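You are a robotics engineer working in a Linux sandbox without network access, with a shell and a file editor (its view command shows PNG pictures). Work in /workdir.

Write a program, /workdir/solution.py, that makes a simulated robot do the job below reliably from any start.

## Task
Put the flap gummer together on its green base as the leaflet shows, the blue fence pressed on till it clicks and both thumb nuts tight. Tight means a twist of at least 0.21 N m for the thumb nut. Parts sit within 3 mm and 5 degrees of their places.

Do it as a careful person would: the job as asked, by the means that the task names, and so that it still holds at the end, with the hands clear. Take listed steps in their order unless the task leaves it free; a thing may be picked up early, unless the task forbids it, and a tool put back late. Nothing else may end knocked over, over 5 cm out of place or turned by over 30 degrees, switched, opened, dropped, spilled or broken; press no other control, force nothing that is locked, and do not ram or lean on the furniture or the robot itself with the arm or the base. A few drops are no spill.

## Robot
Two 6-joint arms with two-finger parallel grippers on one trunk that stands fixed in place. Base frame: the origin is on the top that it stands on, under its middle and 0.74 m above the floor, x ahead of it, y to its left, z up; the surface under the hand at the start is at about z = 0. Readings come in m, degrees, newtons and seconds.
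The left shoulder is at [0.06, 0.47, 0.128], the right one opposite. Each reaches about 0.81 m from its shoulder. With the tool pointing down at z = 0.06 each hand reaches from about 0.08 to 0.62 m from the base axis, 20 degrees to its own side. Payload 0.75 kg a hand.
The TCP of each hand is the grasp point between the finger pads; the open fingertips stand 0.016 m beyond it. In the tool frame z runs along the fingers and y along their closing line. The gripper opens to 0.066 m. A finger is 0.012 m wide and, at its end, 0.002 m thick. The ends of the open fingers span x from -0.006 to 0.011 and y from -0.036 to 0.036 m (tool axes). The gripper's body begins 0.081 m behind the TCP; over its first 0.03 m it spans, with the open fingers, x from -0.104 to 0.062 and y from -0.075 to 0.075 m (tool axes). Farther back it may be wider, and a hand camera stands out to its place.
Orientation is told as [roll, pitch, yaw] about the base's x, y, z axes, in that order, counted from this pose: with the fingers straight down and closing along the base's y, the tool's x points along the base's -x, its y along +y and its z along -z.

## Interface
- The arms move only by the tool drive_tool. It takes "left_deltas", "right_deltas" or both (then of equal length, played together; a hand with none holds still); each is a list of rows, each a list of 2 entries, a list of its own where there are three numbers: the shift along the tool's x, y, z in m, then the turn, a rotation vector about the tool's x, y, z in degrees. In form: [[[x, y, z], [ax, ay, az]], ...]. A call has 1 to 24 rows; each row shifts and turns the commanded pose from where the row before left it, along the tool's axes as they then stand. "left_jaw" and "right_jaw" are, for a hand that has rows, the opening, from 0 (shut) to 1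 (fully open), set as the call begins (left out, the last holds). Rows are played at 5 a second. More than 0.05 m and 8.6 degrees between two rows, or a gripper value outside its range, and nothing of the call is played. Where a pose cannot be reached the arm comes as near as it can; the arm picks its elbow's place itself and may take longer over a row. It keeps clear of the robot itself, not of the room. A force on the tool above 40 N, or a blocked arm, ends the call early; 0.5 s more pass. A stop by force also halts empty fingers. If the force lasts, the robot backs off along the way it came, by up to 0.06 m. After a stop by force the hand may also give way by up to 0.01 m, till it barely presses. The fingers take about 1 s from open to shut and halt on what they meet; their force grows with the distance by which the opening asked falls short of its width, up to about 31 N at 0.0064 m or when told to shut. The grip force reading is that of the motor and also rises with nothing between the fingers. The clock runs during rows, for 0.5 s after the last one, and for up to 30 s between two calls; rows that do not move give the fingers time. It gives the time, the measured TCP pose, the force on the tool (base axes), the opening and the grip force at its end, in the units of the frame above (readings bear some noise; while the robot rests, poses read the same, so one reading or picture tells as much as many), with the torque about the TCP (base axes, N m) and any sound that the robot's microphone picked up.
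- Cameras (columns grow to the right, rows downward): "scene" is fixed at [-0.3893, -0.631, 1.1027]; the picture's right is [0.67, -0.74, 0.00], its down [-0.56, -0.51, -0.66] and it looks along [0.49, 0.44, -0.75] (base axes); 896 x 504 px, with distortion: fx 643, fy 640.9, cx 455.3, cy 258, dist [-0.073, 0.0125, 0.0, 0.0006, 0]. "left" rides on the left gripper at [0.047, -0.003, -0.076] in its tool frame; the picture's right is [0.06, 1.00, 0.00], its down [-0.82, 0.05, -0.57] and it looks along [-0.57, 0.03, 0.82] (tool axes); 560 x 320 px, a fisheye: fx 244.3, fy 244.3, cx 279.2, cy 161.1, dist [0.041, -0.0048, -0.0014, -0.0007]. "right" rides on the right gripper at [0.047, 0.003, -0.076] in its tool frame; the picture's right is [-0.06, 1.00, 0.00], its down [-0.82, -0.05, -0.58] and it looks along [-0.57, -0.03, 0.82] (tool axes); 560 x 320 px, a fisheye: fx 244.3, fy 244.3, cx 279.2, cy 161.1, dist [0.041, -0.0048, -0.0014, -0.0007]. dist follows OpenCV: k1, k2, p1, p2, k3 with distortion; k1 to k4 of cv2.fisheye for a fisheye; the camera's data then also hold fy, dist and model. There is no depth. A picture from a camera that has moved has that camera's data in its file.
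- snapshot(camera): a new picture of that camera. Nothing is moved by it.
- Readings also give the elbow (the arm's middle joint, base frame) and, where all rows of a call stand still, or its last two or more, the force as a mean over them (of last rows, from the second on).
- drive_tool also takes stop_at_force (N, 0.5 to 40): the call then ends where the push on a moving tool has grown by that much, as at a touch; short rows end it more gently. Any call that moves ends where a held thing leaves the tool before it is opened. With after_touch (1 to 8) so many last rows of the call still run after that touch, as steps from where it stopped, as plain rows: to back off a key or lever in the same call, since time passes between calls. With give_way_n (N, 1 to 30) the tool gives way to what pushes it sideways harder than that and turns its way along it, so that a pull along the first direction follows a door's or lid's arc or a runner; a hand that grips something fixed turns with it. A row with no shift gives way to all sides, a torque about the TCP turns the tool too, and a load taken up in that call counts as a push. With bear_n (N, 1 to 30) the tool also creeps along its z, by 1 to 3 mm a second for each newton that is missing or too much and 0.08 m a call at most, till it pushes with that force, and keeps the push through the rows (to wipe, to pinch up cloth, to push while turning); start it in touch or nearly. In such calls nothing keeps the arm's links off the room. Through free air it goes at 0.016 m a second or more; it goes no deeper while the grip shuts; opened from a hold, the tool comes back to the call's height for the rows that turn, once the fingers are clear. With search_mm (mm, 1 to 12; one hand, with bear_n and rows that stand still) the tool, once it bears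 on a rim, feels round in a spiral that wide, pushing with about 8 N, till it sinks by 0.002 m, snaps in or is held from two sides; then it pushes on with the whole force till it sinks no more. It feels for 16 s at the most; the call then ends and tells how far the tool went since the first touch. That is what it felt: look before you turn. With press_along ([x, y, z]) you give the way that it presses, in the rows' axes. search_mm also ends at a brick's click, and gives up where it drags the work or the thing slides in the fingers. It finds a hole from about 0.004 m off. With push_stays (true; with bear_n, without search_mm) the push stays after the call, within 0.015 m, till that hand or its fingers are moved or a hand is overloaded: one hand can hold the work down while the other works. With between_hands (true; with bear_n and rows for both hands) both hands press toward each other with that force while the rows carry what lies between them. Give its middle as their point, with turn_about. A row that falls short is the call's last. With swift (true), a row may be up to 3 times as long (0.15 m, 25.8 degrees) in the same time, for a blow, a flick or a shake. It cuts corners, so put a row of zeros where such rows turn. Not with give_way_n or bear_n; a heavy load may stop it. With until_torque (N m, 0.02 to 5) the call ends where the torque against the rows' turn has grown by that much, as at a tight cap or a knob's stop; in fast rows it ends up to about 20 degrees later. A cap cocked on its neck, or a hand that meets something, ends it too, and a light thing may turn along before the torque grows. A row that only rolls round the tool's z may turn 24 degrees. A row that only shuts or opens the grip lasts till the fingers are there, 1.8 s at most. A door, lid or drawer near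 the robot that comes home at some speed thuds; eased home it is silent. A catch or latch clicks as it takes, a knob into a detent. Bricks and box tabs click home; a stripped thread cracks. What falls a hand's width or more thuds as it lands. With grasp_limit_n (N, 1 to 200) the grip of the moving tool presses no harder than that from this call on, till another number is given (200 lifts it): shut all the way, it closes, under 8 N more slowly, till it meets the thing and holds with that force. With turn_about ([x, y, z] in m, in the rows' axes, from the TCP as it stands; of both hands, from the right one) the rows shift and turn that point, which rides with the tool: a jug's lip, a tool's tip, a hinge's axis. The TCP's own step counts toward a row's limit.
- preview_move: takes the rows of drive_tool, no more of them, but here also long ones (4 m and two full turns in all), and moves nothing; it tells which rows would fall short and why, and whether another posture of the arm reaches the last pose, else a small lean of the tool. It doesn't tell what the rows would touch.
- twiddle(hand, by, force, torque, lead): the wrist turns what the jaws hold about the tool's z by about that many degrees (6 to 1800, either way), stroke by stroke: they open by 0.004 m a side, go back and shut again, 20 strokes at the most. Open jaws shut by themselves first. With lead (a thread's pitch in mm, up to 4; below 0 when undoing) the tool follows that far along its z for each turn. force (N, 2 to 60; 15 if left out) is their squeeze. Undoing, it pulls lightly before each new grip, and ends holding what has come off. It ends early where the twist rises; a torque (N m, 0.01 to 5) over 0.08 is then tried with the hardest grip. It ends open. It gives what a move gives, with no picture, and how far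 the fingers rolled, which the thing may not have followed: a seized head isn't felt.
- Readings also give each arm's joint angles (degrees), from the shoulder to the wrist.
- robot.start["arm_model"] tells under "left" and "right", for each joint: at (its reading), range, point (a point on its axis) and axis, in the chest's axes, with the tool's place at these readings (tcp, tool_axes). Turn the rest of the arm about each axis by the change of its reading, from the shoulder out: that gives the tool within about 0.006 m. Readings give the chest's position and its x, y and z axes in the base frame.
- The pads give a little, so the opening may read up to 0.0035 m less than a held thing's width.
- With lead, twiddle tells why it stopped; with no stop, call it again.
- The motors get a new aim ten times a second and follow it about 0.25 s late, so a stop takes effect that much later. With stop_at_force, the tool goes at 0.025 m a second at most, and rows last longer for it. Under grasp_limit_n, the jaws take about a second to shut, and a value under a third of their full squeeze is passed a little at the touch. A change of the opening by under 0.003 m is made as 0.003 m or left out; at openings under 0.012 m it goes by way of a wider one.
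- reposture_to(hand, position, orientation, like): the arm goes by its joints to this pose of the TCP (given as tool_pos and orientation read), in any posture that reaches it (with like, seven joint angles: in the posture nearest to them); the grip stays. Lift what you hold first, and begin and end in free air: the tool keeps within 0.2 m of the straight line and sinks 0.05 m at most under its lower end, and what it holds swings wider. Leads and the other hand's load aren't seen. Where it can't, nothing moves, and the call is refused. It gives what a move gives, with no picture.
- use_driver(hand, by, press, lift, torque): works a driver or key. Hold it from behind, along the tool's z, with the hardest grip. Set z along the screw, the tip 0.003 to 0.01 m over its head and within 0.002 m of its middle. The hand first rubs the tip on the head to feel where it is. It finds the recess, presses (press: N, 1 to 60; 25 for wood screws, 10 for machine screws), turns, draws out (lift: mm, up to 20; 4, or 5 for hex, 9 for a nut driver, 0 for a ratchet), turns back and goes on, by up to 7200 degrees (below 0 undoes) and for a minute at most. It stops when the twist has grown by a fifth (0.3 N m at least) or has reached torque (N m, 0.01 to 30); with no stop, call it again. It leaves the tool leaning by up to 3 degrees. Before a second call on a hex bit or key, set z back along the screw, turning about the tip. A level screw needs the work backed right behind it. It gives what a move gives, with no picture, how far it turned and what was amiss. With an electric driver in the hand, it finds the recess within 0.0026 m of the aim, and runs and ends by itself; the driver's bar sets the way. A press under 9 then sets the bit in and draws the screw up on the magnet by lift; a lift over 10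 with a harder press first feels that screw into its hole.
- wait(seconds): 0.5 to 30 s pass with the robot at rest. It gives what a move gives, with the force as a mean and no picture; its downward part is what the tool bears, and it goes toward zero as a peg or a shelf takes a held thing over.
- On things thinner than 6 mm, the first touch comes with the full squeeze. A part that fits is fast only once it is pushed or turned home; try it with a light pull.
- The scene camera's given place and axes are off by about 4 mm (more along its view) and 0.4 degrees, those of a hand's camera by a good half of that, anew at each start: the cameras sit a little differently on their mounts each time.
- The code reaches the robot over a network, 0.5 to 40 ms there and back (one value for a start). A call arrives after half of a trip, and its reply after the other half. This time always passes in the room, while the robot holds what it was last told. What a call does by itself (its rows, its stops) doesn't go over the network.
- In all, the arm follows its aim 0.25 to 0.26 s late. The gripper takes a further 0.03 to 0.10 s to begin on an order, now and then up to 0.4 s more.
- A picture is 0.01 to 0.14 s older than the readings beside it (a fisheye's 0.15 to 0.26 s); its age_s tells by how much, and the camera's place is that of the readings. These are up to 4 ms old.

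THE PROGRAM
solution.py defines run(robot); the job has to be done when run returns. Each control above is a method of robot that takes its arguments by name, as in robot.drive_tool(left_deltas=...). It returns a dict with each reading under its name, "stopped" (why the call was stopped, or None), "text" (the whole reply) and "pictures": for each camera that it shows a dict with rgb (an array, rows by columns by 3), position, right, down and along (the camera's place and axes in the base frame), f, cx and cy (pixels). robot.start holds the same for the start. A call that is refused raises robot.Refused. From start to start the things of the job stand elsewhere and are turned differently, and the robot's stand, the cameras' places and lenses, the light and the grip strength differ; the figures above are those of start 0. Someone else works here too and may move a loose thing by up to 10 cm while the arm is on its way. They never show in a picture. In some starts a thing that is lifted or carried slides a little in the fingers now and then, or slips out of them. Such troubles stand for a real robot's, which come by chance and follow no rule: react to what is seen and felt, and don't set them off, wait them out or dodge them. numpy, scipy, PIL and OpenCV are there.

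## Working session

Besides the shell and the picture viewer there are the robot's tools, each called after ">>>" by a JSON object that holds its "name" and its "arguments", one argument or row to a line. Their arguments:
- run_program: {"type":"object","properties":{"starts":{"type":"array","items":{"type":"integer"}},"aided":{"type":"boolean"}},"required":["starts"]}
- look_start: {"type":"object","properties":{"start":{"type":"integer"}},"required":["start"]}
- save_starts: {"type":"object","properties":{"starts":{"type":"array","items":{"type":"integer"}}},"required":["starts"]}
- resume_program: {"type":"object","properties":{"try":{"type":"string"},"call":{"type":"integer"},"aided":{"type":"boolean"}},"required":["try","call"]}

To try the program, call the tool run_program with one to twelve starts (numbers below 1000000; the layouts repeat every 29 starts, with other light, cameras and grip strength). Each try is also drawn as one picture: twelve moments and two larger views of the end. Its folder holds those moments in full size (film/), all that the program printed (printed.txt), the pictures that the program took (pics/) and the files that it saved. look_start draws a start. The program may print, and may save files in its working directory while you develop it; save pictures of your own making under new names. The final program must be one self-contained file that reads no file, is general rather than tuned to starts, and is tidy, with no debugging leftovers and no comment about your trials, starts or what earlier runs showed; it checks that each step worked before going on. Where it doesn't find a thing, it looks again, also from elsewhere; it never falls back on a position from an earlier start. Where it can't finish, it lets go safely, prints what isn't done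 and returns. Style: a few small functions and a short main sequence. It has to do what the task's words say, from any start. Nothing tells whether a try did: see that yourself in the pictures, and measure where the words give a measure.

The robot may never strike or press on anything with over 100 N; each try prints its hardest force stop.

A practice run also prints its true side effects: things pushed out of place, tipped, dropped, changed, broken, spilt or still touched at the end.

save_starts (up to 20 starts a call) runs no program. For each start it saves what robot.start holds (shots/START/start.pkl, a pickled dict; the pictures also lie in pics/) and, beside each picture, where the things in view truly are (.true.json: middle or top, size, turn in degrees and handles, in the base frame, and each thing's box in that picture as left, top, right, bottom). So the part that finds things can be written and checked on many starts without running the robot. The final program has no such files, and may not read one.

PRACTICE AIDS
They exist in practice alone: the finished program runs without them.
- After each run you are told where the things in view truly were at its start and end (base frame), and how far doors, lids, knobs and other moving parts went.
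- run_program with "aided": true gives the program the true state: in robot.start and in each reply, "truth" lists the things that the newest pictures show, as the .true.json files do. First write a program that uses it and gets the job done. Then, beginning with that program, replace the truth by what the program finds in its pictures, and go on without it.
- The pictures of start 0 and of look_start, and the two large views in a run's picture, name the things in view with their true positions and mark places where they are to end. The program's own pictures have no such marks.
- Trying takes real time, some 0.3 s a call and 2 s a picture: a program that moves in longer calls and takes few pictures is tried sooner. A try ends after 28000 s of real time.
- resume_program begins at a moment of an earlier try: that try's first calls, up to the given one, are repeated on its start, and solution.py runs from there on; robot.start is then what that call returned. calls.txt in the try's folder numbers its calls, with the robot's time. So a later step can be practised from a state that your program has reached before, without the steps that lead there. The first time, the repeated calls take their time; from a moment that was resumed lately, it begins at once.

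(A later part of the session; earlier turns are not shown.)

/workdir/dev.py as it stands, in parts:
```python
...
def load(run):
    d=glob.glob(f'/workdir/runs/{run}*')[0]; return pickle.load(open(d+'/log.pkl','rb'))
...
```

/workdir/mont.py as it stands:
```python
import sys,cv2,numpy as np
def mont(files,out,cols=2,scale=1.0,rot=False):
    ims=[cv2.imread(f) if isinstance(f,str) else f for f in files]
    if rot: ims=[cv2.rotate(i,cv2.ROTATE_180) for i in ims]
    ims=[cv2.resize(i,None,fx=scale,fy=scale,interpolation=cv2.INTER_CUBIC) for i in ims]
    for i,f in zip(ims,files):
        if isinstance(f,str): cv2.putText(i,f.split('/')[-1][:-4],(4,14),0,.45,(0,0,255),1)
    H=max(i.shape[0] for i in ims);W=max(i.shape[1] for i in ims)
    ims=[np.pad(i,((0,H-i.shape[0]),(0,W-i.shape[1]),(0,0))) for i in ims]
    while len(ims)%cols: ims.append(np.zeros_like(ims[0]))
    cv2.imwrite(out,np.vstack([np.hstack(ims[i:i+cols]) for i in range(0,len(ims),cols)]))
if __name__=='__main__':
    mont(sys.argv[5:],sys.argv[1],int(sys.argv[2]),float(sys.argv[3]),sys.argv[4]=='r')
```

```bash
cd /workdir && grep -v '^$' runs/016_start22/printed.txt | cut -c1-200 | grep -n -i -E 'MOVE|bear|!!|pressed|in seat|check base|dipped|not|lowered' | sed -n 30,140p
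```

```text
258: 234    lowered 83 [0.2 0.6 80.0 | 0.4 0.5 0.2] F [3.1, -4.7, -0.7] 
259: 235    lowered 58 [-0.3 1.2 58.0 | 0.3 0.0 0.0] F [-0.8, -0.4, 1.6] 
260: 236    lowered 33 [0.5 1.6 32.6 | 0.4 -0.1 0.1] F [-0.9, 1.3, 1.8] 
261: 237    lowered 8 [0.5 1.9 7.1 | 0.2 -0.0 0.2] F [-0.2, 0.9, 2.5] 
262: 238    lowered -2 [0.2 1.8 0.0 | 0.1 0.0 0.4] F [-0.7, 2.2, 9.2] 
266: 240   in seat [-3.8 -0.7 3.5 | -0.3 7.5 0.0]
311: 263   dipped [-0.1 0.4 -5.7 | 1.8 1.7 0.1] F [-1.6, 2.7, 0.1] 
312: 264    lowered 84 [0.3 0.2 83.0 | -0.0 0.2 0.1] F [3.0, -5.4, -0.2] 
313: 265    lowered 59 [0.3 0.7 59.9 | 0.1 -0.0 0.4] F [0.8, 0.0, 2.0] 
314: 266    lowered 34 [0.3 1.3 34.7 | 0.3 0.2 0.3] F [-0.5, 2.3, 2.2] 
315: 267    lowered 9 [0.4 1.6 9.2 | 0.4 0.3 0.3] F [-0.4, 1.4, 2.6] 
316: 268    lowered -2 [0.5 1.6 0.3 | 0.3 0.0 0.3] F [-2.1, 3.0, 9.1] 
320: 270   in seat [-3.5 -0.5 3.5 | -0.0 7.6 0.0]
363: 294   dipped [0.0 -0.4 -7.8 | 1.5 1.7 0.1] F [-0.4, 2.5, 0.2] 
364: 295    lowered 82 [0.0 -0.1 81.6 | 0.1 0.4 0.2] F [3.9, -5.5, 1.0] 
365: 296    lowered 57 [-0.5 1.0 54.4 | 0.3 0.1 0.2] F [1.2, -1.1, 1.8] 
366: 297    lowered 32 [-0.3 0.9 29.5 | 0.3 0.2 0.2] F [1.5, -0.4, 2.1] 
367: 298    lowered 7 [-0.0 1.4 4.7 | 0.4 0.1 0.2] F [0.3, 0.3, 1.3] 
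368: 299    lowered -2 [0.5 1.6 0.1 | 0.5 -0.1 0.3] F [-1.2, 4.3, 11.9] 
372: 301   in seat [-4.0 -0.5 3.7 | 0.0 7.6 0.0]
424: 329   dipped [-0.1 0.6 -11.4 | 2.3 1.3 0.0] F [-1.6, 4.0, -1.1] 
425: 330    lowered 79 [-1.0 0.9 76.1 | 0.6 0.3 -0.3] F [3.0, -5.6, -0.2] 
426: 331    lowered 54 [-0.3 1.5 48.8 | 0.8 0.7 -0.2] F [-0.8, -1.4, 1.5] 
427: 332    lowered 29 [-0.9 2.1 23.7 | 1.0 0.5 -0.2] F [1.3, -0.6, 2.1] 
428: 333    lowered 4 [-0.3 2.3 0.5 | 0.7 0.5 0.1] F [-1.2, 1.1, 5.1] 
429: 334    lowered -2 [0.3 1.9 0.2 | 0.5 -0.1 0.1] F [-0.4, 2.1, 10.4] 
433: 336   in seat [-0.1 -0.5 0.5 | 0.1 1.5 -0.1]
434: 340   check base 0.80 part 0.87 0.70 108 [-1.0 -0.1 0.2 | 0.1 2.1 -0.1]
435: 340 MOVE gumming roller left score -0.9 seat grip [8.0 0.0 10.0 | 0.0 0.0 0.0] from [135.3 316.4 17.7 | 0.0 0.7 -6.2] to [309.2 148.1 43.5 | 0.0 0.0 -89.8]
477: 369   dipped [-1.3 -0.9 -5.6 | -0.8 0.7 0.1] F [-0.8, 1.9, -1.4] 
478: 370    lowered -2 [-0.5 -0.7 2.4 | -0.3 0.2 0.2] F [-1.7, 1.3, 12.7] 
479: 371    lowered -5 [0.1 -0.3 2.4 | 0.1 -0.2 0.3] F [-3.4, 2.2, 15.8] 
480: 372    lowered -8 [0.7 -0.2 2.4 | 0.1 -0.4 0.3] F [-5.1, 4.0, 17.7] 
484: 374   in seat [2.3 0.4 1.8 | -0.2 1.8 0.2]
485: 378   check base 0.79 part 0.79 0.75 55 [1.6 1.3 0.5 | 0.0 0.7 -0.6]
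486: 378 MOVE feed board left score -0.0 seat grip [-3.0 0.0 18.0 | 0.0 0.0 180.0] from [397.7 558.3 0.4 | 0.0 0.0 99.1] to [249.4 147.7 52.0 | 0.0 0.0 90.2]
526: 407   dipped [-0.0 1.5 -7.7 | 1.8 -2.6 0.2] F [-2.1, 4.1, 0.5] 
527: 408    lowered -2 [-0.3 1.5 -1.0 | 0.3 -0.1 0.0] F [-0.5, -3.6, -0.8] 
531: 410   in seat [-0.6 -0.2 0.6 | 1.2 0.2 -0.1]
532: 414   check base 0.74 part 0.98 0.80 230 [-0.2 -0.4 -1.7 | -0.8 0.2 -0.3]
533: 414 MOVE delivery board left score -1.0 seat grip [0.7 0.0 19.4 | 0.0 -13.0 0.0] from [588.5 470.0 2.8 | 0.0 0.0 9.9] to [369.4 148.0 52.0 | 0.0 0.0 90.2]
536:the delivery board is not where it was
537: 419 MOVE delivery board left score -0.0 seat grip [3.0 0.0 18.0 | 0.0 0.0 0.0] from [522.4 456.7 1.9 | 0.0 0.0 9.2] to [369.4 148.0 52.0 | 0.0 0.0 90.2]
558: 437   dipped [0.9 -1.0 -6.1 | 1.9 -1.5 0.1] F [-1.6, 2.2, -0.1] 
559: 438    lowered -2 [0.8 -1.5 0.2 | -0.0 -0.4 -0.1] F [2.8, -2.3, -0.9] 
562: 440   in seat [-0.1 -0.7 0.7 | 0.1 0.1 -0.1]
563: 444   check base 0.85 part 1.00 0.95 242 [0.1 -0.6 0.4 | 0.2 0.6 -0.2]
564: 444 MOVE paper fence right score -3.6 relay grip [3.0 0.0 20.0 | 0.0 0.0 0.0] from [445.4 -197.8 -0.5 | 0.0 0.0 154.9] to [234.7 2.4 0.0 | 0.0 0.0 177.2]
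573: 460    lowered -2 [-1.4 -0.3 3.4 | -0.4 0.2 -0.1] F [-1.1, 0.1, 8.8] 
574: 461    lowered -5 [-1.5 -0.9 3.2 | -0.6 0.2 -0.1] F [-0.7, -3.7, 11.3] 
575: 462    lowered -8 [-1.5 -1.3 3.1 | -0.7 0.2 -0.0] F [-0.9, -2.3, 14.8] 
576: 465 MOVE paper fence left score -0.2 seat grip [3.0 0.0 20.0 | 0.0 0.0 0.0] from [236.3 3.6 1.1 | 0.0 0.0 177.2] to [248.8 205.7 62.0 | 0.0 0.0 0.3]
603: 488   dipped [-0.4 0.7 -4.8 | 1.6 1.1 -0.1] F [0.2, 2.5, 0.8] 
604: 489    lowered -3 [0.2 -0.3 -2.5 | 0.2 0.1 -0.2] F [2.6, -2.4, -0.1] 
607: 491   in seat [0.3 -0.4 2.2 | 0.0 0.3 -0.3]
608: 492 !! drive_tool F [-1.1, 3.4, 11.8] {'heard': 'snap'}
609: 492       bear 10 {} F [-1.1, 3.4, 11.8] {'heard': 'snap'}
610: 492   pressed [0.2 0.2 -0.2 | -0.4 -0.2 -0.1]
611: 494       bear 20 {} F [-3.6, 8.4, 22.1] 
612: 494   pressed [0.5 0.2 -0.3 | -0.7 -0.5 -0.2]
613: 496       bear 28 {} F [-4.3, 9.6, 29.5] 
614: 496   pressed [1.2 0.3 -0.5 | -0.9 -0.8 -0.2]
615: 501   check base 0.59 part 0.90 0.80 150 [0.2 -0.4 0.6 | -0.3 0.7 -0.4]
616: 501 MOVE bearing block left score -3.2 seat grip [16.6 0.0 42.8 | 31.3 0.0 177.3] from [318.9 -115.3 0.1 | 0.0 0.0 109.0] to [308.7 220.0 48.5 | 0.0 0.0 0.3]
660: 530   dipped [0.6 0.5 -6.9 | 1.7 1.5 0.0] F [-3.4, 3.2, -0.7] 
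661: 531    lowered 47 [0.2 0.8 47.2 | 0.5 0.6 -0.1] F [0.4, 0.7, 1.7] 
662: 532    lowered 22 [-0.1 1.5 21.2 | 0.5 0.3 0.0] F [-1.8, 4.6, 3.7] 
663: 533    lowered -2 [0.0 1.6 0.3 | 0.4 0.3 -0.1] F [-1.5, 2.9, 10.7] 
667: 535   in seat [0.2 -0.2 0.5 | 0.5 0.4 -0.2]
668: 539   check base 0.79 part 0.98 0.39 115 [1.6 -0.2 1.4 | -0.1 -0.6 -0.5]
669: 539 MOVE bearing block right score -3.4 relay grip [19.0 0.0 41.0 | 0.0 0.0 0.0] from [455.7 -96.8 -0.4 | 0.0 0.0 101.9] to [290.8 -19.1 0.0 | 0.0 0.0 174.4]
681: 556    lowered -2 [0.4 -0.9 3.4 | -0.4 0.0 0.1] F [-2.1, -2.2, 7.6] 
682: 557    lowered -5 [-0.5 -1.5 3.3 | -0.7 0.2 0.0] F [0.0, 0.6, 15.6] 
683: 558    lowered -8 [-0.9 -2.2 3.2 | -0.9 0.3 -0.1] F [-1.8, -1.8, 17.1] 
684: 561 MOVE bearing block left score -0.0 seat grip [19.0 0.0 41.0 | 0.0 0.0 0.0] from [291.8 -17.0 1.2 | 0.0 0.0 174.4] to [309.1 75.6 48.5 | 0.0 0.0 0.3]
707: 582   dipped [-0.2 0.5 2.2 | -0.1 0.1 -0.1] F [-1.4, 2.3, 8.1] 
726: 590   dipped [0.5 0.0 2.2 | -0.0 -0.1 -0.2] F [-3.4, 4.7, 7.4] 
732: 593   dipped [-0.2 1.3 1.6 | 0.9 0.6 0.0] F [-2.2, 3.8, 6.6] 
733: 594 !! drive_tool F [-0.7, 0.3, -0.4] {'stopped': 'stopped in row 4 (left hand): it sank and bears again, or is held from two sides; the commanded pose is now the measured one', 'the left tool went s
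734: 594       bear 6 {'search_mm': 3} F [-0.7, 0.3, -0.4] {'stopped': 'stopped in row 4 (left hand): it sank and bears again, or is held from two sides; the commanded pose is now the measured one', 'the 
735: 595    lowered 14 [0.1 1.6 25.7 | -0.3 -0.4 -0.3] F [-0.3, 3.3, 4.1] 
739: 597   in seat [0.2 0.2 25.3 | 0.2 -0.7 -0.5]
768: 613   dipped [-0.1 -1.7 3.6 | 0.2 0.1 0.3] F [-3.6, 6.0, -2.4] 
769: 614       bear 6 {'search_mm': 3} F [4.6, -3.1, 10.4] {'the left tool went since the first touch': [0.0025, 0.0014, 0.0002]}
798: 630   dipped [-7.9 -0.9 2.0 | 1.2 1.0 -0.1] F [0.2, 2.9, 14.2] 
799: 631       bear 6 {'search_mm': 3} F [5.6, -5.7, 8.7] {'the left tool went since the first touch': [-0.0006, 0.0019, -0.0004]}
821: 647   dipped [-4.5 2.5 2.0 | 1.2 1.0 -1.5] F [-1.0, 1.7, 13.0] 
822: 648 !! drive_tool F [-0.9, 0.7, 0.9] {'stopped': 'stopped in row 4 (left hand): it sank and bears again, or is held from two sides; the commanded pose is now the measured one', 'the left tool went si
823: 648       bear 6 {'search_mm': 3} F [-0.9, 0.7, 0.9] {'stopped': 'stopped in row 4 (left hand): it sank and bears again, or is held from two sides; the commanded pose is now the measured one', 'the l
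824: 649    lowered 26 [-0.6 1.3 38.7 | -0.5 -0.2 -0.2] F [1.9, -0.9, 3.3] 
828: 651   in seat [-0.3 0.3 38.0 | -0.1 -0.7 -0.1]
829:the bearing block does not go onto its guides
831: 657    lowered -2 [-1.7 -1.3 1.2 | -0.1 0.3 -0.1] F [-1.8, 1.8, 11.8] 
832: 658    lowered -5 [-3.2 -2.8 0.9 | -0.5 0.6 -0.0] F [-0.6, 4.8, 19.5] 
833: 661 MOVE bearing block left score -0.0 seat grip [19.0 0.0 41.0 | 0.0 0.0 0.0] from [158.4 170.8 -1.1 | 0.0 0.0 67.3] to [309.1 75.6 48.5 | 0.0 0.0 0.3]
851: 676   dipped [-0.2 1.2 1.1 | 0.5 0.2 0.0] F [-4.2, 5.8, 6.2] 
863: 681   dipped [0.4 -0.1 1.9 | 1.4 0.9 0.1] F [-4.0, 6.9, 6.9] 
887: 692   dipped [0.8 -0.1 1.9 | 0.7 0.4 0.2] F [-3.1, 4.7, 8.7] 
888: 693       bear 6 {'search_mm': 3} F [-3.5, 3.9, 5.9] {'the left tool went since the first touch': [-0.0025, 0.0026, -0.0782]}
889: 694    lowered -2 [-0.1 2.1 2.7 | 0.1 0.0 0.1] F [0.5, -0.1, 4.8] 
890: 695    lowered -5 [-0.1 2.0 2.5 | -0.0 0.1 0.1] F [-3.9, 7.6, 13.8] 
891: 696    lowered -8 [-0.0 1.9 2.4 | -0.0 0.1 0.1] F [-5.0, 6.9, 16.8] 
895: 698   in seat [-0.2 0.7 3.8 | 0.1 -0.0 -0.2]
948: 734   dipped [2.7 1.5 2.7 | 1.2 3.2 0.3] F [-3.1, 3.6, 9.2] 
949: 735 !! drive_tool F [-0.7, 0.1, 1.3] {'stopped': 'stopped in row 4 (left hand): it sank and bears again, or is held from two sides; the commanded pose is now the measured one', 'the left tool went si
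950: 735       bear 6 {'search_mm': 3} F [-0.7, 0.1, 1.3] {'stopped': 'stopped in row 4 (left hand): it sank and bears again, or is held from two sides; the commanded pose is now the measured one', 'the l
951: 736    lowered 35 [-0.5 0.7 58.5 | -1.2 -0.9 -0.2] F [-4.2, 4.7, 19.7] 
955: 738   in seat [-0.3 0.3 59.3 | -1.2 -0.9 -0.0]
986: 754   dipped [2.0 -2.6 2.7 | -0.1 -0.2 -0.2] F [-1.9, 3.7, -1.3] 
987: 755       bear 6 {'search_mm': 3} F [1.4, -0.6, 11.2] {'the left tool went since the first touch': [0.0032, 0.001, 0.0001]}
1028: 781   dipped [-3.3 -2.4 1.8 | 0.2 0.3 -1.2] F [-0.9, 3.6, 15.9] 
```

```bash
cd /workdir && grep -h -E 'bear|!!|pressed' runs/016_start*/printed.txt | cut -c1-330 | head -60; grep -B12 -A6 '!!' runs/016_start0/printed.txt | cut -c1-220 | head -80
```

```text
  62 bearing block [192.2 -212.7 -2.1 | 0.0 0.0 14.2]
  62 bearing block [436.6 -21.3 0.1 | 0.0 0.0 97.8]
  62 bearing block [115.1 -26.2 -0.8 | 0.0 0.0 98.5]
  62 bearing block [331.5 -200.1 0.5 | 0.0 0.0 154.7]
  62 bearing cap [36.1 -180.9 -1.5 | 0.0 0.0 26.5]
  62 bearing cap [429.8 -220.3 -1.1 | 0.0 0.0 175.8]
  94 MOVE bearing block left score -4.0 seat grip [22.2 0.0 40.7 | 0.0 20.0 0.0] from [436.6 -21.3 0.1 | 0.0 0.0 97.8] to [310.8 72.6 12.0 | 0.0 0.0 0.1]
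the bearing block does not go onto its guides
 169 MOVE bearing block left score -1.2 seat grip [5.8 0.0 41.0 | -20.4 -0.0 178.8] from [481.7 373.0 -1.3 | -0.0 -0.0 -115.2] to [310.8 72.6 12.0 | 0.0 0.0 0.1]
 217 !! drive_tool F [-0.7, 0.6, 4.3] {'stopped': 'stopped in row 7 (left hand): the force on the tool passed its limit at 44 N (the readings are from after the stop); the commanded pose is now the measured one', 'stops so far': '1, the hardest at 44 N', 'stopped in row 7 (left hand)': 'the force on the tool passed its limit at 
 229 MOVE bearing block left score -1.2 seat grip [5.8 0.0 41.0 | -20.4 -0.0 178.8] from [421.0 170.0 -1.0 | 0.0 0.0 -79.0] to [310.8 72.6 12.0 | 0.0 0.0 0.1]
 302 MOVE bearing block right score -1.2 seat grip [5.8 0.0 41.0 | -20.4 -0.0 178.8] from [192.2 -212.7 -2.1 | 0.0 0.0 14.2] to [311.3 -71.6 12.0 | 0.0 0.0 0.1]
 344       bear 6 {'search_mm': 3} F [0.9, 1.9, 2.6] {'the right tool went since the first touch': [-0.003, 0.0004, -0.0728], 'stops so far': '1, the hardest at 44 N'}
 859       bear 6 {'search_mm': 3} F [4.5, -0.4, 7.5] {'the left tool went since the first touch': [-0.002, 0.0005, -0.001], 'stops so far': '1, the hardest at 44 N'}
 881       bear 6 {'search_mm': 3} F [6.9, -9.0, 5.1] {'the left tool went since the first touch': [-0.0012, 0.0005, -0.0002], 'stops so far': '1, the hardest at 44 N'}
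 898       bear 6 {'search_mm': 3} F [-3.3, 5.7, 2.5] {'the left tool went since the first touch': [0.0055, -0.0054, -0.0056], 'stops so far': '1, the hardest at 44 N'}
  59 bearing block [414.0 -268.0 -1.2 | 0.0 0.0 47.6]
  59 bearing block [73.9 -252.4 -1.3 | 0.0 0.0 13.2]
  59 bearing block [420.0 178.8 -0.9 | 0.0 0.0 59.4]
  59 bearing block [261.5 -78.1 0.5 | 0.0 0.0 -1.9]
  59 bearing cap [449.4 54.2 -1.1 | 0.0 0.0 15.6]
  59 bearing cap [368.1 -108.0 -1.5 | 0.0 0.0 115.0]
 113 !! drive_tool F [0.3, -1.0, 3.0] {'stopped': 'stopped in row 4 (left hand): it sank and bears again, or is held from two sides; the commanded pose is now the measured one', 'the left tool went since the first touch': [-0.0014, -0.0003, -0.0048], 'stopped in row 4 (left hand)': 'it sank and bears again, or is held from two s
 113       bear 6 {'search_mm': 3} F [0.3, -1.0, 3.0] {'stopped': 'stopped in row 4 (left hand): it sank and bears again, or is held from two sides; the commanded pose is now the measured one', 'the left tool went since the first touch': [-0.0014, -0.0003, -0.0048], 'stopped in row 4 (left hand)': 'it sank and bears again, or is
 121 MOVE bearing block left score -1.2 seat grip [5.8 0.0 41.0 | -20.4 -0.0 178.8] from [420.0 178.8 -0.9 | 0.0 0.0 59.4] to [265.0 173.0 12.0 | 0.0 0.0 -0.0]
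 200 !! drive_tool F [-0.5, -0.4, 2.4] {'stopped': 'stopped in row 4 (left hand): it sank and bears again, or is held from two sides; the commanded pose is now the measured one', 'the left tool went since the first touch': [-0.0039, -0.0001, -0.0211], 'stopped in row 4 (left hand)': 'it sank and bears again, or is held from two 
 200       bear 6 {'search_mm': 3} F [-0.5, -0.4, 2.4] {'stopped': 'stopped in row 4 (left hand): it sank and bears again, or is held from two sides; the commanded pose is now the measured one', 'the left tool went since the first touch': [-0.0039, -0.0001, -0.0211], 'stopped in row 4 (left hand)': 'it sank and bears again, or i
 220       bear 6 {'search_mm': 3} F [0.6, 0.4, 4.7] {'the left tool went since the first touch': [-0.0052, 0.0012, -0.0613]}
 229 MOVE bearing block right score -2.9 seat grip [5.8 0.0 41.0 | -20.4 -0.0 178.8] from [261.5 -78.1 0.5 | 0.0 0.0 -1.9] to [266.5 28.3 12.0 | 0.0 0.0 -0.2]
 298       bear 6 {'search_mm': 3} F [1.6, 2.1, 1.7] {'the right tool went since the first touch': [-0.0019, -0.0008, -0.0851]}
 368       bear 6 {'search_mm': 3} F [1.2, -3.1, 2.6] {'the left tool went since the first touch': [-0.0014, 0.0019, -0.0003]}
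 404       bear 6 {'search_mm': 3} F [-0.4, 1.5, -0.3] {'the left tool went since the first touch': [0.0006, 0.0021, -0.005]}
 443       bear 6 {'search_mm': 3} F [-5.0, 7.2, 5.5] {'the left tool went since the first touch': [0.0, -0.0004, -0.0002]}
 520       bear 6 {'search_mm': 3} F [2.8, -7.5, 2.7] {'the left tool went since the first touch': [-0.0009, 0.0033, -0.0003]}
 557       bear 6 {'search_mm': 3} F [2.0, -1.8, 7.9] {'the left tool went since the first touch': [-0.0004, 0.0, -0.0029]}
 639       bear 6 {'search_mm': 3} F [2.7, -6.0, 3.2] {'the left tool went since the first touch': [0.0002, -0.0036, -0.0048]}
 664 !! drive_tool F [-0.9, -0.4, 0.4] {'stopped': 'stopped in row 4 (left hand): it sank and bears again, or is held from two sides; the commanded pose is now the measured one', 'the left tool went since the first touch': [0.0017, -0.0003, -0.0062], 'stopped in row 4 (left hand)': 'it sank and bears again, or is held from two s
 664       bear 6 {'search_mm': 3} F [-0.9, -0.4, 0.4] {'stopped': 'stopped in row 4 (left hand): it sank and bears again, or is held from two sides; the commanded pose is now the measured one', 'the left tool went since the first touch': [0.0017, -0.0003, -0.0062], 'stopped in row 4 (left hand)': 'it sank and bears again, or is
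 677       bear 6 {'search_mm': 3} F [-5.4, 0.1, 3.8] {'the left tool went since the first touch': [0.0006, 0.0018, 0.0001]}
 709       bear 6 {'search_mm': 3} F [2.6, -12.7, 2.6] {'the left tool went since the first touch': [-0.0063, 0.0007, -0.0044]}
 807       bear 6 {'search_mm': 3} F [-2.1, 5.3, 5.4] {'the left tool went since the first touch': [-0.0017, 0.0032, -0.0051]}
 828       bear 6 {'search_mm': 3} F [0.4, -1.9, 4.8] {'the left tool went since the first touch': [-0.0006, 0.0022, -0.0002]}
 919       bear 6 {'search_mm': 3} F [8.5, -0.9, 2.5] {'the left tool went since the first touch': [-0.0024, 0.0038, -0.0009]}
 951       bear 6 {'search_mm': 3} F [3.4, -0.4, 3.3] {'the left tool went since the first touch': [0.0002, -0.0056, 0.0001]}
 983       bear 6 {'search_mm': 3} F [-1.4, 1.9, 5.0] {'the left tool went since the first touch': [0.0017, 0.0007, -0.0009]}
1013       bear 6 {'search_mm': 3} F [5.7, -5.8, 4.0] {'the left tool went since the first touch': [-0.0005, 0.001, -0.0003]}
1078       bear 6 {'search_mm': 3} F [2.6, 1.4, 2.0] {'the left tool went since the first touch': [-0.0021, 0.0059, -0.0053]}
1119 !! drive_tool F [-1.0, 0.2, -0.4] {'stopped': 'stopped in row 4 (left hand): it sank and bears again, or is held from two sides; the commanded pose is now the measured one', 'the left tool went since the first touch': [0.0019, -0.0002, -0.0063], 'stopped in row 4 (left hand)': 'it sank and bears again, or is held from two s
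1119       bear 6 {'search_mm': 3} F [-1.0, 0.2, -0.4] {'stopped': 'stopped in row 4 (left hand): it sank and bears again, or is held from two sides; the commanded pose is now the measured one', 'the left tool went since the first touch': [0.0019, -0.0002, -0.0063], 'stopped in row 4 (left hand)': 'it sank and bears again, or is
1140       bear 6 {'search_mm': 3} F [3.9, -1.3, 3.8] {'the left tool went since the first touch': [-0.0048, 0.0033, -0.0048]}
  64 bearing block [431.9 -82.8 0.4 | 0.0 0.0 47.2]
  64 bearing block [228.8 -176.3 -0.3 | 0.0 0.0 61.0]
  64 bearing block [177.7 -325.9 -0.2 | 0.0 0.0 84.2]
  64 bearing block [292.7 -342.4 -0.7 | 0.0 0.0 70.7]
  64 bearing cap [411.3 49.7 -0.2 | 0.0 0.0 120.6]
  64 bearing cap [354.9 -353.4 -2.0 | 0.0 0.0 57.9]
  92 MOVE bearing block right score -7.8 relay grip [14.1 0.0 41.7 | 9.4 0.0 179.8] from [431.9 -82.8 0.4 | 0.0 0.0 47.2] to [385.3 -11.6 0.0 | 0.0 0.0 -82.0]
 102 !! drive_tool F [2.0, 2.4, 0.3] {'stopped': 'stopped in row 5 (right hand): the held thing left the tool; the commanded pose is now the measured one', 'stopped in row 5 (right hand)': 'the held thing left the tool; the commanded pose is now the measured one'}
 104 MOVE bearing block right score -6.2 relay grip [19.0 0.0 41.0 | 0.0 0.0 0.0] from [292.7 -342.4 -0.7 | 0.0 0.0 70.7] to [401.0 -43.8 0.0 | 0.0 0.0 -88.8]
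 124 MOVE bearing block left score -2.9 seat grip [22.2 0.0 40.7 | 0.0 20.0 0.0] from [402.6 -41.9 0.2 | 0.0 0.0 -88.8] to [268.7 70.2 12.0 | 0.0 0.0 -0.3]
 211    base 0.89 466 [-0.2 -0.5 0.1 | -0.0 -0.0 -0.4]
 211   over entry [0.8 -0.4 6.4 | 0.9 0.5 0.2]
 211       trim [ 0.    0.    0.   -0.15  0.17  0.25] [-0.8  0.4 -0.1 -0.2]
 212       trim [ 0.    0.    0.    0.23 -0.05 -0.07] [0.9 0.2 0.1 0. ]
 213       trim [ 0.    0.    0.    0.05  0.05 -0.13] [0.1 0.3 0.  0.1]
 214    held 0.61 154 [-0.2 0.2 -1.3 | 0.0 0.0 0.1]
 214    held wide 0.61 154 [-0.2 0.2 -1.3 | 0.1 0.0 0.1]
 214    base 0.89 468 [0.9 -0.5 1.1 | -0.1 -0.1 0.0]
 214   over entry [0.3 -0.1 7.1 | 0.9 0.6 -0.2]
 214       trim [ 0.    0.    0.   -0.03  0.08 -0.19] [-0.3  0.2 -0.   0.2]
 215   dipped [-0.8 0.1 -6.0 | 2.4 1.4 -0.1] F [-1.9, 4.9, -0.4] 
 216    lowered 84 [-0.5 -0.2 92.7 | -0.5 -0.2 -0.0] F [-0.2, -2.0, 6.5] 
 217 !! drive_tool F [-0.7, 0.6, 4.3] {'stopped': 'stopped in row 7 (left hand): the force on the tool passed its limit at 44 N (the readings are from after the stop); the commanded pose is now the measured one', 'stops 
the left arm stopped: stopped in row 7 (left hand): the force on the tool passed its limit at 44 N (the readings are from after the stop); the commanded pose is now the measured one
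 222    held 0.53 158 [0.6 0.4 -2.2 | 0.0 -2.2 -0.2]
 222    held wide 0.54 159 [0.7 0.4 -2.2 | 0.1 -2.4 -0.2]
 224    lowered -2 [1.9 2.2 1.7 | 0.2 -0.6 -0.2] F [-0.1, 1.4, 9.2] {'stops so far': '1, the hardest at 44 N'}
 225    lowered -5 [3.5 3.4 1.3 | 0.7 -0.8 -0.0] F [-0.7, 2.4, 12.3] {'stops so far': '1, the hardest at 44 N'}
 226    lowered -8 [5.0 4.1 1.0 | 0.9 -1.3 0.0] F [-3.2, 2.7, 14.3] {'stops so far': '1, the hardest at 44 N'}
```

```bash
cd /workdir && grep -v '^$' runs/016_start22/printed.txt | cut -c1-200 | awk '$1>=561 && $1<=600' | grep -v trim; python show.py c 016_start22 581 589 597 738
```

```text
 561 MOVE bearing block left score -0.0 seat grip [19.0 0.0 41.0 | 0.0 0.0 0.0] from [291.8 -17.0 1.2 | 0.0 0.0 174.4] to [309.1 75.6 48.5 | 0.0 0.0 0.3]
 564    follow 0.86 0.88 178 [-3.5 0.6 -2.2 | -0.1 0.1 -0.3]
 566    follow 0.96 0.72 262 [0.8 -0.6 -0.9 | -0.0 -0.6 0.1]
 568    follow 0.82 0.59 249 [-0.6 0.0 0.8 | 0.0 -0.1 0.1]
 571    grasp miss [0.5 -0.6 -1.2 | -0.2 0.4 -0.1]
 572    width 17.5 [1.1 0.0 -0.9 | 0.0 0.6 0.0]
 574    held 0.76 236 [0.8 0.1 -1.5 | -0.0 -2.0 -0.5]
 577    held 0.56 175 [1.1 -0.1 -2.1 | 0.1 0.5 -0.4]
 577    held wide 0.53 168 [2.2 -0.1 -3.9 | 0.1 -0.9 -0.4]
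 577    base 0.77 628 [-0.7 -1.1 -0.3 | 0.1 0.6 -0.3]
 577   over entry [-2.0 1.3 25.1 | -0.0 2.1 0.2]
 579    held 0.64 177 [1.0 -0.1 -2.0 | 0.0 0.8 -0.4]
 579    held wide 0.64 179 [1.0 -0.0 -2.0 | 0.1 0.8 -0.4]
 579    base 0.81 616 [0.3 0.6 -0.0 | 0.1 -0.0 0.1]
 579   over entry [-0.9 -0.0 4.0 | -0.1 0.8 0.2]
 581    held 0.62 170 [1.1 -0.1 -2.1 | 0.0 0.6 -0.4]
 581    held wide 0.62 171 [1.1 -0.0 -2.1 | 0.1 0.6 -0.4]
 581    base 0.79 623 [0.4 -0.7 -0.1 | 0.1 0.2 0.0]
 581   over entry [-0.5 0.5 4.0 | -0.2 0.0 -0.1]
 582   dipped [-0.2 0.5 2.2 | -0.1 0.1 -0.1] F [-1.4, 2.3, 8.1] 
 584    held 0.66 181 [1.0 -0.1 -2.1 | 0.0 0.8 -0.4]
 584    held wide 0.65 180 [1.0 -0.1 -2.1 | 0.0 0.8 -0.4]
 584    base 0.79 590 [-0.5 0.4 0.1 | 0.0 -0.0 -0.0]
 584   over entry [-1.1 1.5 2.4 | 0.3 0.7 -0.1]
 587    held 0.61 167 [1.1 -0.1 -2.1 | 0.0 0.6 -0.4]
 587    held wide 0.61 169 [1.1 -0.0 -2.1 | 0.0 0.6 -0.4]
 587    base 0.79 618 [0.6 0.1 -0.1 | 0.1 0.1 0.1]
 587   over entry [-0.8 0.4 2.6 | -0.1 0.2 -0.1]
 589    held 0.63 174 [1.1 -0.1 -2.2 | 0.1 0.5 -0.3]
 589    held wide 0.56 174 [1.1 -0.0 -2.2 | 0.1 0.5 -0.4]
 589    base 0.79 616 [-0.8 0.1 0.1 | 0.0 0.1 0.2]
 589   over entry [0.2 0.0 2.7 | -0.3 -0.2 -0.2]
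 590   dipped [0.5 0.0 2.2 | -0.0 -0.1 -0.2] F [-3.4, 4.7, 7.4] 
 592    held 0.58 172 [1.1 -0.0 -2.2 | 0.0 0.6 -0.4]
 592    held wide 0.62 173 [1.1 -0.0 -2.2 | 0.0 0.6 -0.5]
 592    base 0.77 606 [-0.2 -0.1 0.1 | -0.0 0.1 -0.1]
 592   over entry [-0.4 0.5 4.9 | 0.3 0.2 -0.0]
 593   dipped [-0.2 1.3 1.6 | 0.9 0.6 0.0] F [-2.2, 3.8, 6.6] 
 594 !! drive_tool F [-0.7, 0.3, -0.4] {'stopped': 'stopped in row 4 (left hand): it sank and bears again, or is held from two sides; the commanded pose is now the measured one', 'the left tool went s
 594       bear 6 {'search_mm': 3} F [-0.7, 0.3, -0.4] {'stopped': 'stopped in row 4 (left hand): it sank and bears again, or is held from two sides; the commanded pose is now the measured one', 'the 
 595    lowered 14 [0.1 1.6 25.7 | -0.3 -0.4 -0.3] F [-0.3, 3.3, 4.1] 
 597    held 0.63 173 [1.0 -0.1 -2.4 | -0.0 0.1 -0.3]
 597    held wide 0.55 129 [0.8 -0.1 0.5 | 0.0 4.5 -0.3]
 597    base 0.74 546 [1.1 0.8 -0.6 | -0.5 -0.3 0.1]
 597   in seat [0.2 0.2 25.3 | 0.2 -0.7 -0.5]
 599    held 0.57 181 [1.1 0.0 -2.2 | -0.0 0.4 -0.4]
 599    held wide 0.56 178 [1.2 0.1 -2.3 | -0.0 0.5 -0.5]
 599    base 0.77 614 [-0.8 -0.9 0.7 | 0.3 0.2 -0.1]
 599   over entry [-0.8 1.2 16.4 | -0.9 -1.1 -0.6]
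```

View /workdir/v/a.png

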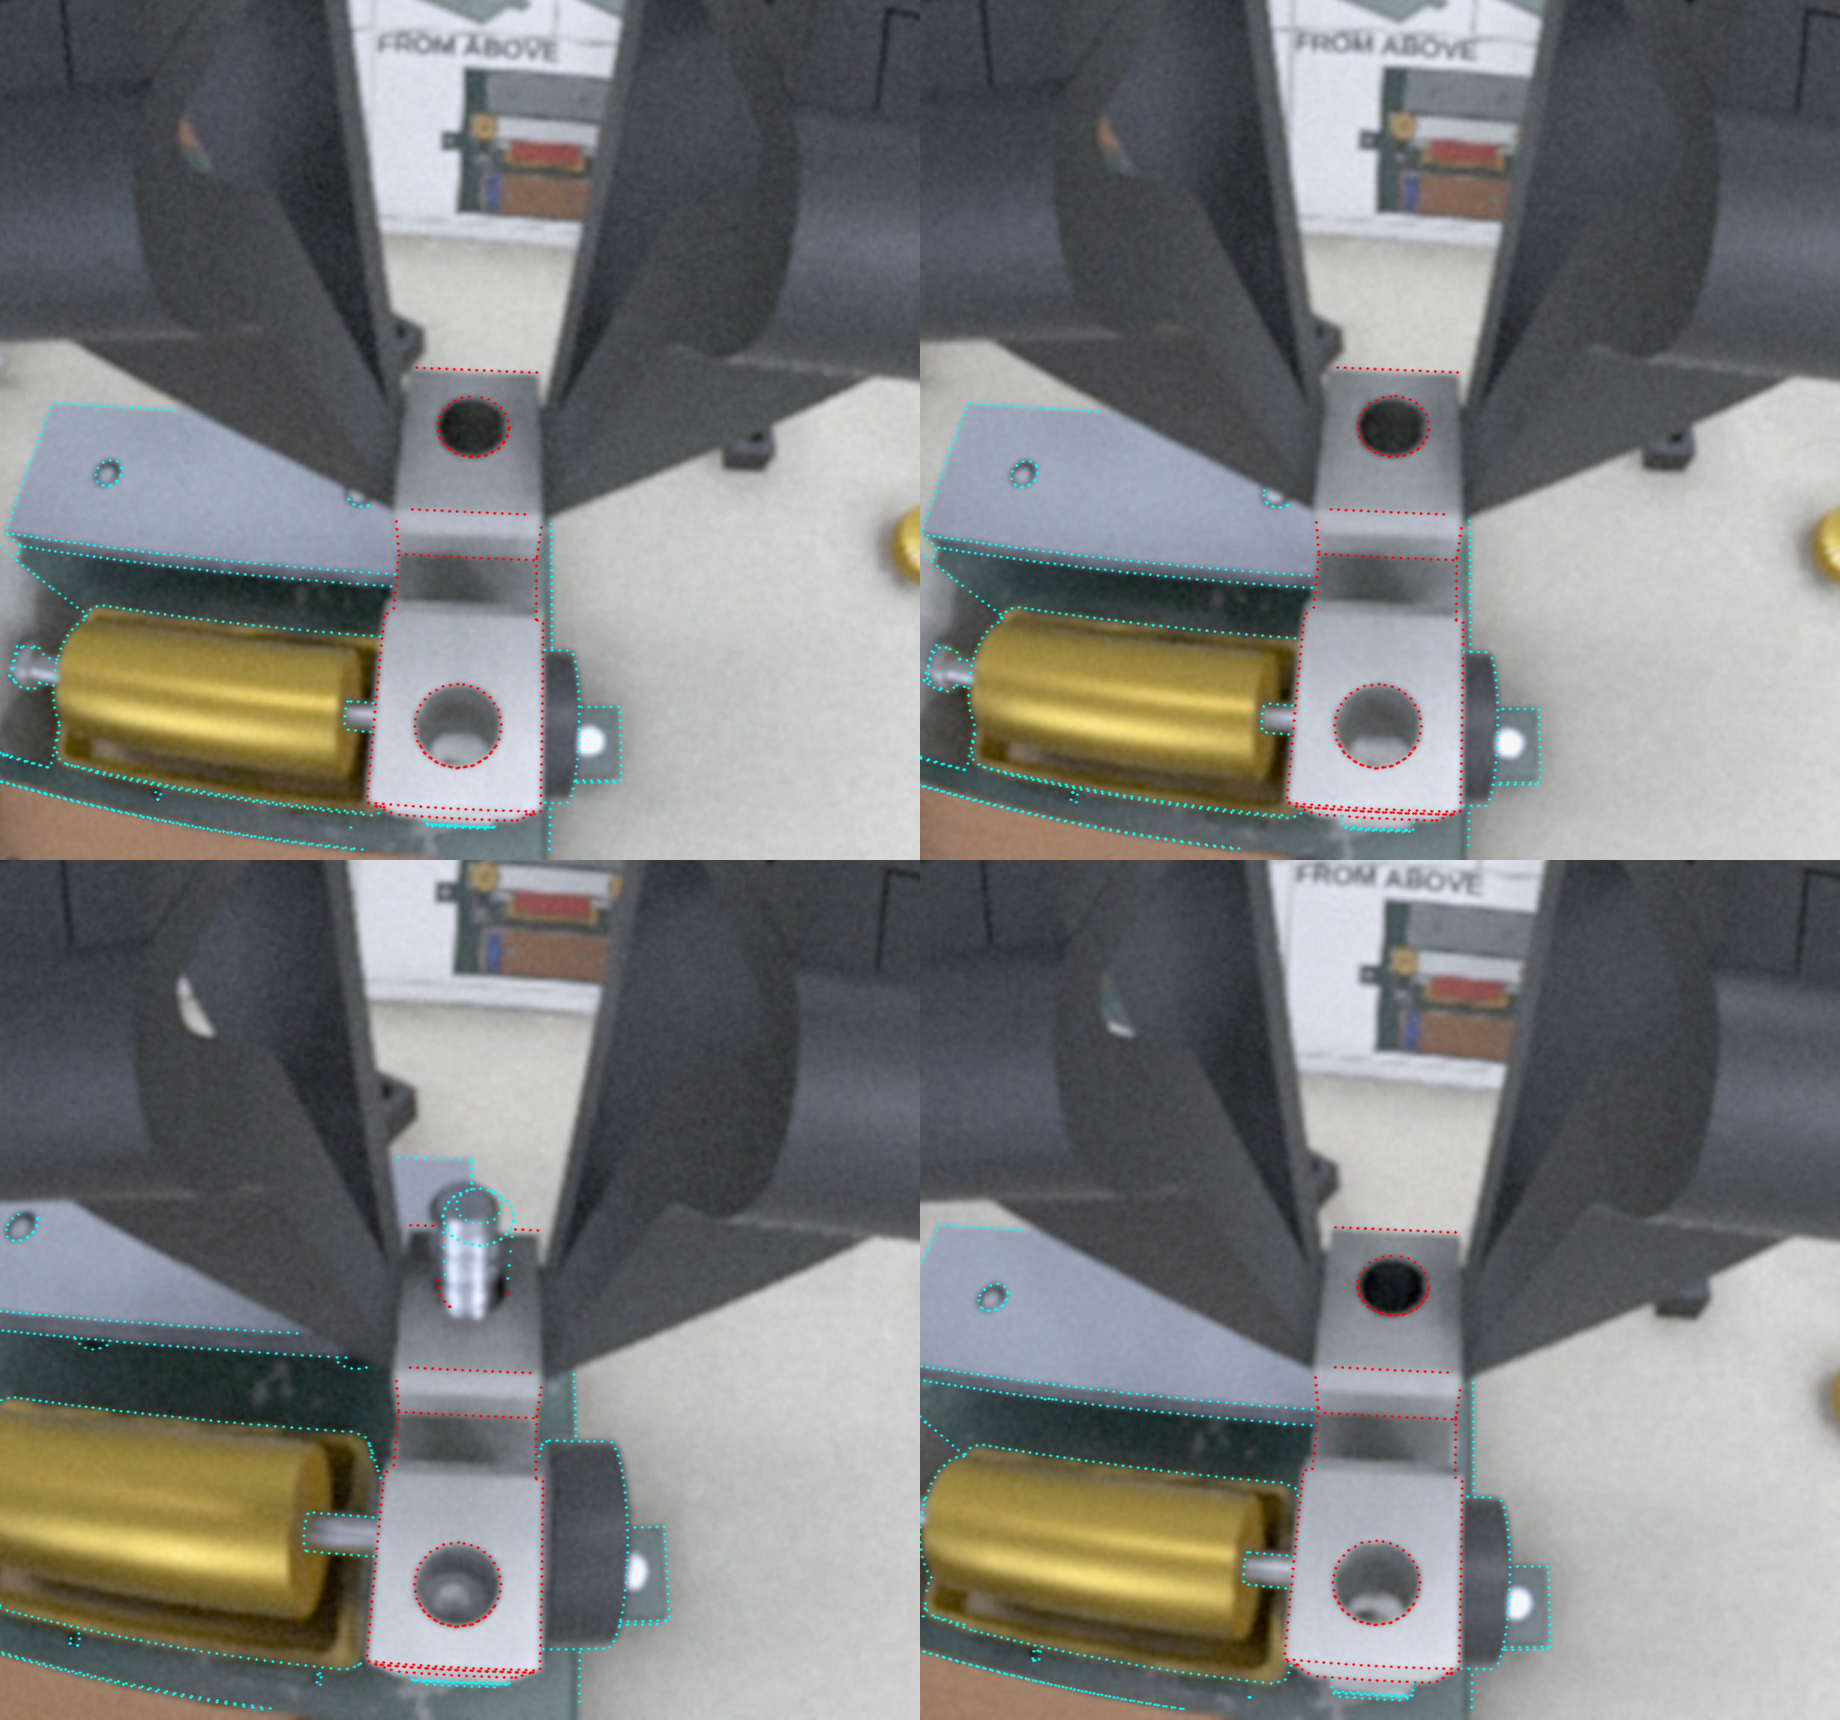

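```bash
cd /workdir && cat lag.py | head -60; python - <<'E'
from dev import *
st,log=load('016_start22')
for n in (582,594,595,693):
    name,kw,r=log[n-1]
    print(n,name,{k:v for k,v in kw.items() if 'deltas' not in k},{k:v for k,v in r.items() if k not in('truth','pictures') and not k.startswith('right')})
E
```

```text
from dev import *
def trace(run):
    """yield (n, side, path of commanded joint angles incl. start, read before, read after, kw, reply) for calls with known command"""
    st,log=load(run); rb=Fake(st); arms={h:Arm(rb,h) for h in('left','right')}; cmd={h:a.forward(a.read) for h,a in arms.items()}; out=[]
    for n,(name,kw,r) in enumerate(log):
        if isinstance(r,str) or name in('snapshot','preview_move'): continue
        side=kw.get('hand') or ('left' if 'left_deltas' in kw else 'right'); a=arms[side]; before=a.read; a.take(r)
        if name=='reposture_to':
            cmd[side]=pose(kw['position'],Rotation.from_euler('xyz',kw['orientation'],degrees=True).as_rotvec())@DOWN
            out.append((n+1,side,a.inverse(np.array([cmd[side]]*2)),before,a.read,dict(kw,rep=1),r)); continue
        if name!='drive_tool' or 'bear_n' in kw or r['stopped'] or any('out of reach' in k for k in r):
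            cmd[side]=None; continue
        if cmd[side] is None: continue
        P=[cmd[side]]
        for s,t in kw[side+'_deltas']: P.append(P[-1]@pose(s,np.array(t)*DEG))
        cmd[side]=P[-1]; out.append((n+1,side,a.inverse(np.array(P)),before,a.read,kw,r))
    return out
if __name__=='__main__':
    np.set_printoptions(precision=2,suppress=True,linewidth=250,formatter={'float':lambda x:'%6.2f'%x})
    for n,side,q,b,a,kw,r in trace(sys.argv[1]):
        if int(sys.argv[2])<=n<=int(sys.argv[3]):
            print('%3d'%n,side[0],'%2d'%(len(q)-1),'dcmd',(q[-1]-q[0])/DEG,'dread',(a-b)/DEG,'lag',(q[-1]-a)/DEG,'q',(a/DEG).round()[[1,2,4]],'rep' if 'rep' in kw else '')
582 drive_tool {} {'stopped': None, 'text': "t: 722.7\nleft_tool_pos: [0.3337, 0.07, 0.1652]\nleft_orientation: [1.8, -3.5, -0.5]\nleft_contact_force: [-1.4, 2.3, 8.1]\nleft_wrist_torque: [0.07, 0.08, 0.03]\nleft_width: 0.0175\nleft_grasp_force: 33.0\nleft_joint angles: [57.2, 25.6, 0.0, 66.0, -3.9, 88.0, 56.9]\nleft_elbow: [0.159, 0.3159, 0.373]\nright_tool_pos: [0.3294, -0.4077, 0.2538]\nright_orientation: [1.5, -1.8, 69.9]\nright_contact_force: [1.3, -0.5, 0.7]\nright_wrist_torque: [-0.01, -0.04, 0.05]\nright_width: 0.0274\nright_grasp_force: 0.0\nright_joint angles: [11.4, -15.2, 0.0, 101.4, 2.3, 94.3, -58.4]\nright_elbow: [0.039, -0.4741, 0.4329]\nleft joints allow a turn about the tool's z of: [230.0, -110.0]\nchest position: [0.0, -0.0001, 0.1279]\nchest axes: [[1.0, 0.0, 0.0001], [0.0, 1.0, 0.0], [-0.0001, 0.0, 1.0]]", 't': 722.7, 'left_tool_pos': [0.3337, 0.07, 0.1652], 'left_orientation': [1.8, -3.5, -0.5], 'left_contact_force': [-1.4, 2.3, 8.1], 'left_wrist_torque': [0.07, 0.08, 0.03], 'left_width': 0.0175, 'left_grasp_force': 33.0, 'left_joint angles': [57.2, 25.6, 0.0, 66.0, -3.9, 88.0, 56.9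], 'left_elbow': [0.159, 0.3159, 0.373], "left joints allow a turn about the tool's z of": [230.0, -110.0], 'chest position': [0.0, -0.0001, 0.1279], 'chest axes': [[1.0, 0.0, 0.0001], [0.0, 1.0, 0.0], [-0.0001, 0.0, 1.0]]}
594 drive_tool {'bear_n': 6, 'press_along': [0.05065815239256801, -0.05071013013720473, 0.9974278090657184], 'search_mm': 3} {'stopped': 'stopped in row 4 (left hand): it sank and bears again, or is held from two sides; the commanded pose is now the measured one', 'text': "t: 737.7\nleft_tool_pos: [0.3326, 0.0716, 0.1225]\nleft_orientation: [3.6, -2.3, -0.6]\nleft_contact_force: [-0.7, 0.3, -0.4]\nleft_mean force: [-2.25, 3.25, 4.39]\nleft_wrist_torque: [-0.16, -0.1, -0.05]\nleft_width: 0.0175\nleft_grasp_force: 32.9\nleft_joint angles: [57.2, 27.7, 0.0, 70.8, -3.9, 83.3, 57.2]\nleft_elbow: [0.164, 0.3081, 0.3661]\nright_tool_pos: [0.3292, -0.4081, 0.2541]\nright_orientation: [1.5, -1.8, 69.8]\nright_contact_force: [2.5, 0.0, 0.4]\nright_mean force: [0.91, 0.26, 0.16]\nright_wrist_torque: [-0.01, 0.06, 0.07]\nright_width: 0.0274\nright_grasp_force: 0.0\nright_joint angles: [11.3, -15.3, 0.0, 101.4, 2.3, 94.3, -58.4]\nright_elbow: [0.039, -0.4741, 0.4329]\nleft joints allow a turn about the tool's z of: [230.0, -110.0]\nthe left tool went since the first touch: [-0.001, 0.0011, -0.0416]\nchest position: [0.0, -0.0001, 0.1279]\nchest axes: [[1.0, 0.0, 0.0], [0.0, 1.0, 0.0], [0.0, 0.0, 1.0]]\nstopped in row 4 (left hand): it sank and bears again, or is held from two sides; the commanded pose is now the measured one", 't': 737.7, 'left_tool_pos': [0.3326, 0.0716, 0.1225], 'left_orientation': [3.6, -2.3, -0.6], 'left_contact_force': [-0.7, 0.3, -0.4], 'left_mean force': [-2.25, 3.25, 4.39], 'left_wrist_torque': [-0.16, -0.1, -0.05], 'left_width': 0.0175, 'left_grasp_force':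 32.9, 'left_joint angles': [57.2, 27.7, 0.0, 70.8, -3.9, 83.3, 57.2], 'left_elbow': [0.164, 0.3081, 0.3661], "left joints allow a turn about the tool's z of": [230.0, -110.0], 'the left tool went since the first touch': [-0.001, 0.0011, -0.0416], 'chest position': [0.0, -0.0001, 0.1279], 'chest axes': [[1.0, 0.0, 0.0], [0.0, 1.0, 0.0], [0.0, 0.0, 1.0]], 'stopped in row 4 (left hand)': 'it sank and bears again, or is held from two sides; the commanded pose is now the measured one'}
595 drive_tool {} {'stopped': None, 'text': "t: 739.3\nleft_tool_pos: [0.3325, 0.0714, 0.1103]\nleft_orientation: [1.7, -3.7, -1.4]\nleft_contact_force: [-0.3, 3.3, 4.1]\nleft_wrist_torque: [0.25, 0.01, -0.01]\nleft_width: 0.0175\nleft_grasp_force: 33.1\nleft_joint angles: [57.3, 26.3, 0.0, 75.4, -4.1, 77.7, 56.7]\nleft_elbow: [0.1611, 0.3129, 0.3699]\nright_tool_pos: [0.3292, -0.4081, 0.2541]\nright_orientation: [1.5, -1.8, 69.8]\nright_contact_force: [0.6, -0.1, -0.1]\nright_wrist_torque: [-0.03, 0.02, 0.06]\nright_width: 0.0274\nright_grasp_force: 0.1\nright_joint angles: [11.3, -15.3, 0.0, 101.4, 2.3, 94.3, -58.4]\nright_elbow: [0.039, -0.4741, 0.4329]\nleft joints allow a turn about the tool's z of: [230.0, -110.0]\nchest position: [0.0, -0.0001, 0.1279]\nchest axes: [[1.0, 0.0, 0.0], [0.0, 1.0, 0.0], [0.0, 0.0, 1.0]]", 't': 739.3, 'left_tool_pos': [0.3325, 0.0714, 0.1103], 'left_orientation': [1.7, -3.7, -1.4], 'left_contact_force': [-0.3, 3.3, 4.1], 'left_wrist_torque': [0.25, 0.01, -0.01], 'left_width': 0.0175, 'left_grasp_force': 33.1, 'left_joint angles': [57.3, 26.3, 0.0, 75.4, -4.1, 77.7, 56.7], 'left_elbow': [0.1611, 0.3129, 0.3699], "left joints allow a turn about the tool's z of": [230.0, -110.0], 'chest position': [0.0, -0.0001, 0.1279], 'chest axes': [[1.0, 0.0, 0.0], [0.0, 1.0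, 0.0], [0.0, 0.0, 1.0]]}
693 drive_tool {'bear_n': 6, 'press_along': [0.06296661544375177, -0.04771525376025226, 0.9968743450897679], 'search_mm': 3} {'stopped': None, 'text': "t: 882.4\nleft_tool_pos: [0.3322, 0.0722, 0.0874]\nleft_orientation: [3.1, -2.9, -1.1]\nleft_contact_force: [-3.5, 3.9, 5.9]\nleft_mean force: [-1.22, 0.27, 4.75]\nleft_wrist_torque: [0.0, 0.1, 0.0]\nleft_width: 0.0175\nleft_grasp_force: 33.2\nleft_joint angles: [57.3, 28.5, 0.0, 76.4, -4.2, 76.2, 57.3]\nleft_elbow: [0.166, 0.3059, 0.363]\nright_tool_pos: [0.3291, -0.4078, 0.2544]\nright_orientation: [1.4, -1.9, 69.6]\nright_contact_force: [-0.7, 0.2, -0.2]\nright_mean force: [0.08, 0.08, 0.02]\nright_wrist_torque: [0.01, 0.01, 0.04]\nright_width: 0.0274\nright_grasp_force: 0.1\nright_joint angles: [11.3, -15.4, 0.0, 101.5, 2.4, 94.2, -58.2]\nright_elbow: [0.0379, -0.474, 0.433]\nleft joints allow a turn about the tool's z of: [230.0, -110.0]\nthe left tool went since the first touch: [-0.0025, 0.0026, -0.0782]\nchest position: [0.0, -0.0001, 0.1279]\nchest axes: [[1.0, 0.0, 0.0001], [0.0, 1.0, 0.0], [-0.0001, 0.0, 1.0]]", 't': 882.4, 'left_tool_pos': [0.3322, 0.0722, 0.0874], 'left_orientation': [3.1, -2.9, -1.1], 'left_contact_force': [-3.5, 3.9, 5.9], 'left_mean force': [-1.22, 0.27, 4.75], 'left_wrist_torque': [0.0, 0.1, 0.0], 'left_width': 0.0175, 'left_grasp_force': 33.2, 'left_joint angles': [57.3, 28.5, 0.0, 76.4, -4.2, 76.2, 57.3], 'left_elbow': [0.166, 0.3059, 0.363], "left joints allow a turn about the tool's z of": [230.0, -110.0], 'the left tool went since the first touch': [-0.0025, 0.0026, -0.0782], 'chest position': [0.0, -0.0001, 0.1279], 'chest axes': [[1.0, 0.0, 0.0001], [0.0, 1.0, 0.0], [-0.0001, 0.0, 1.0]]}
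```

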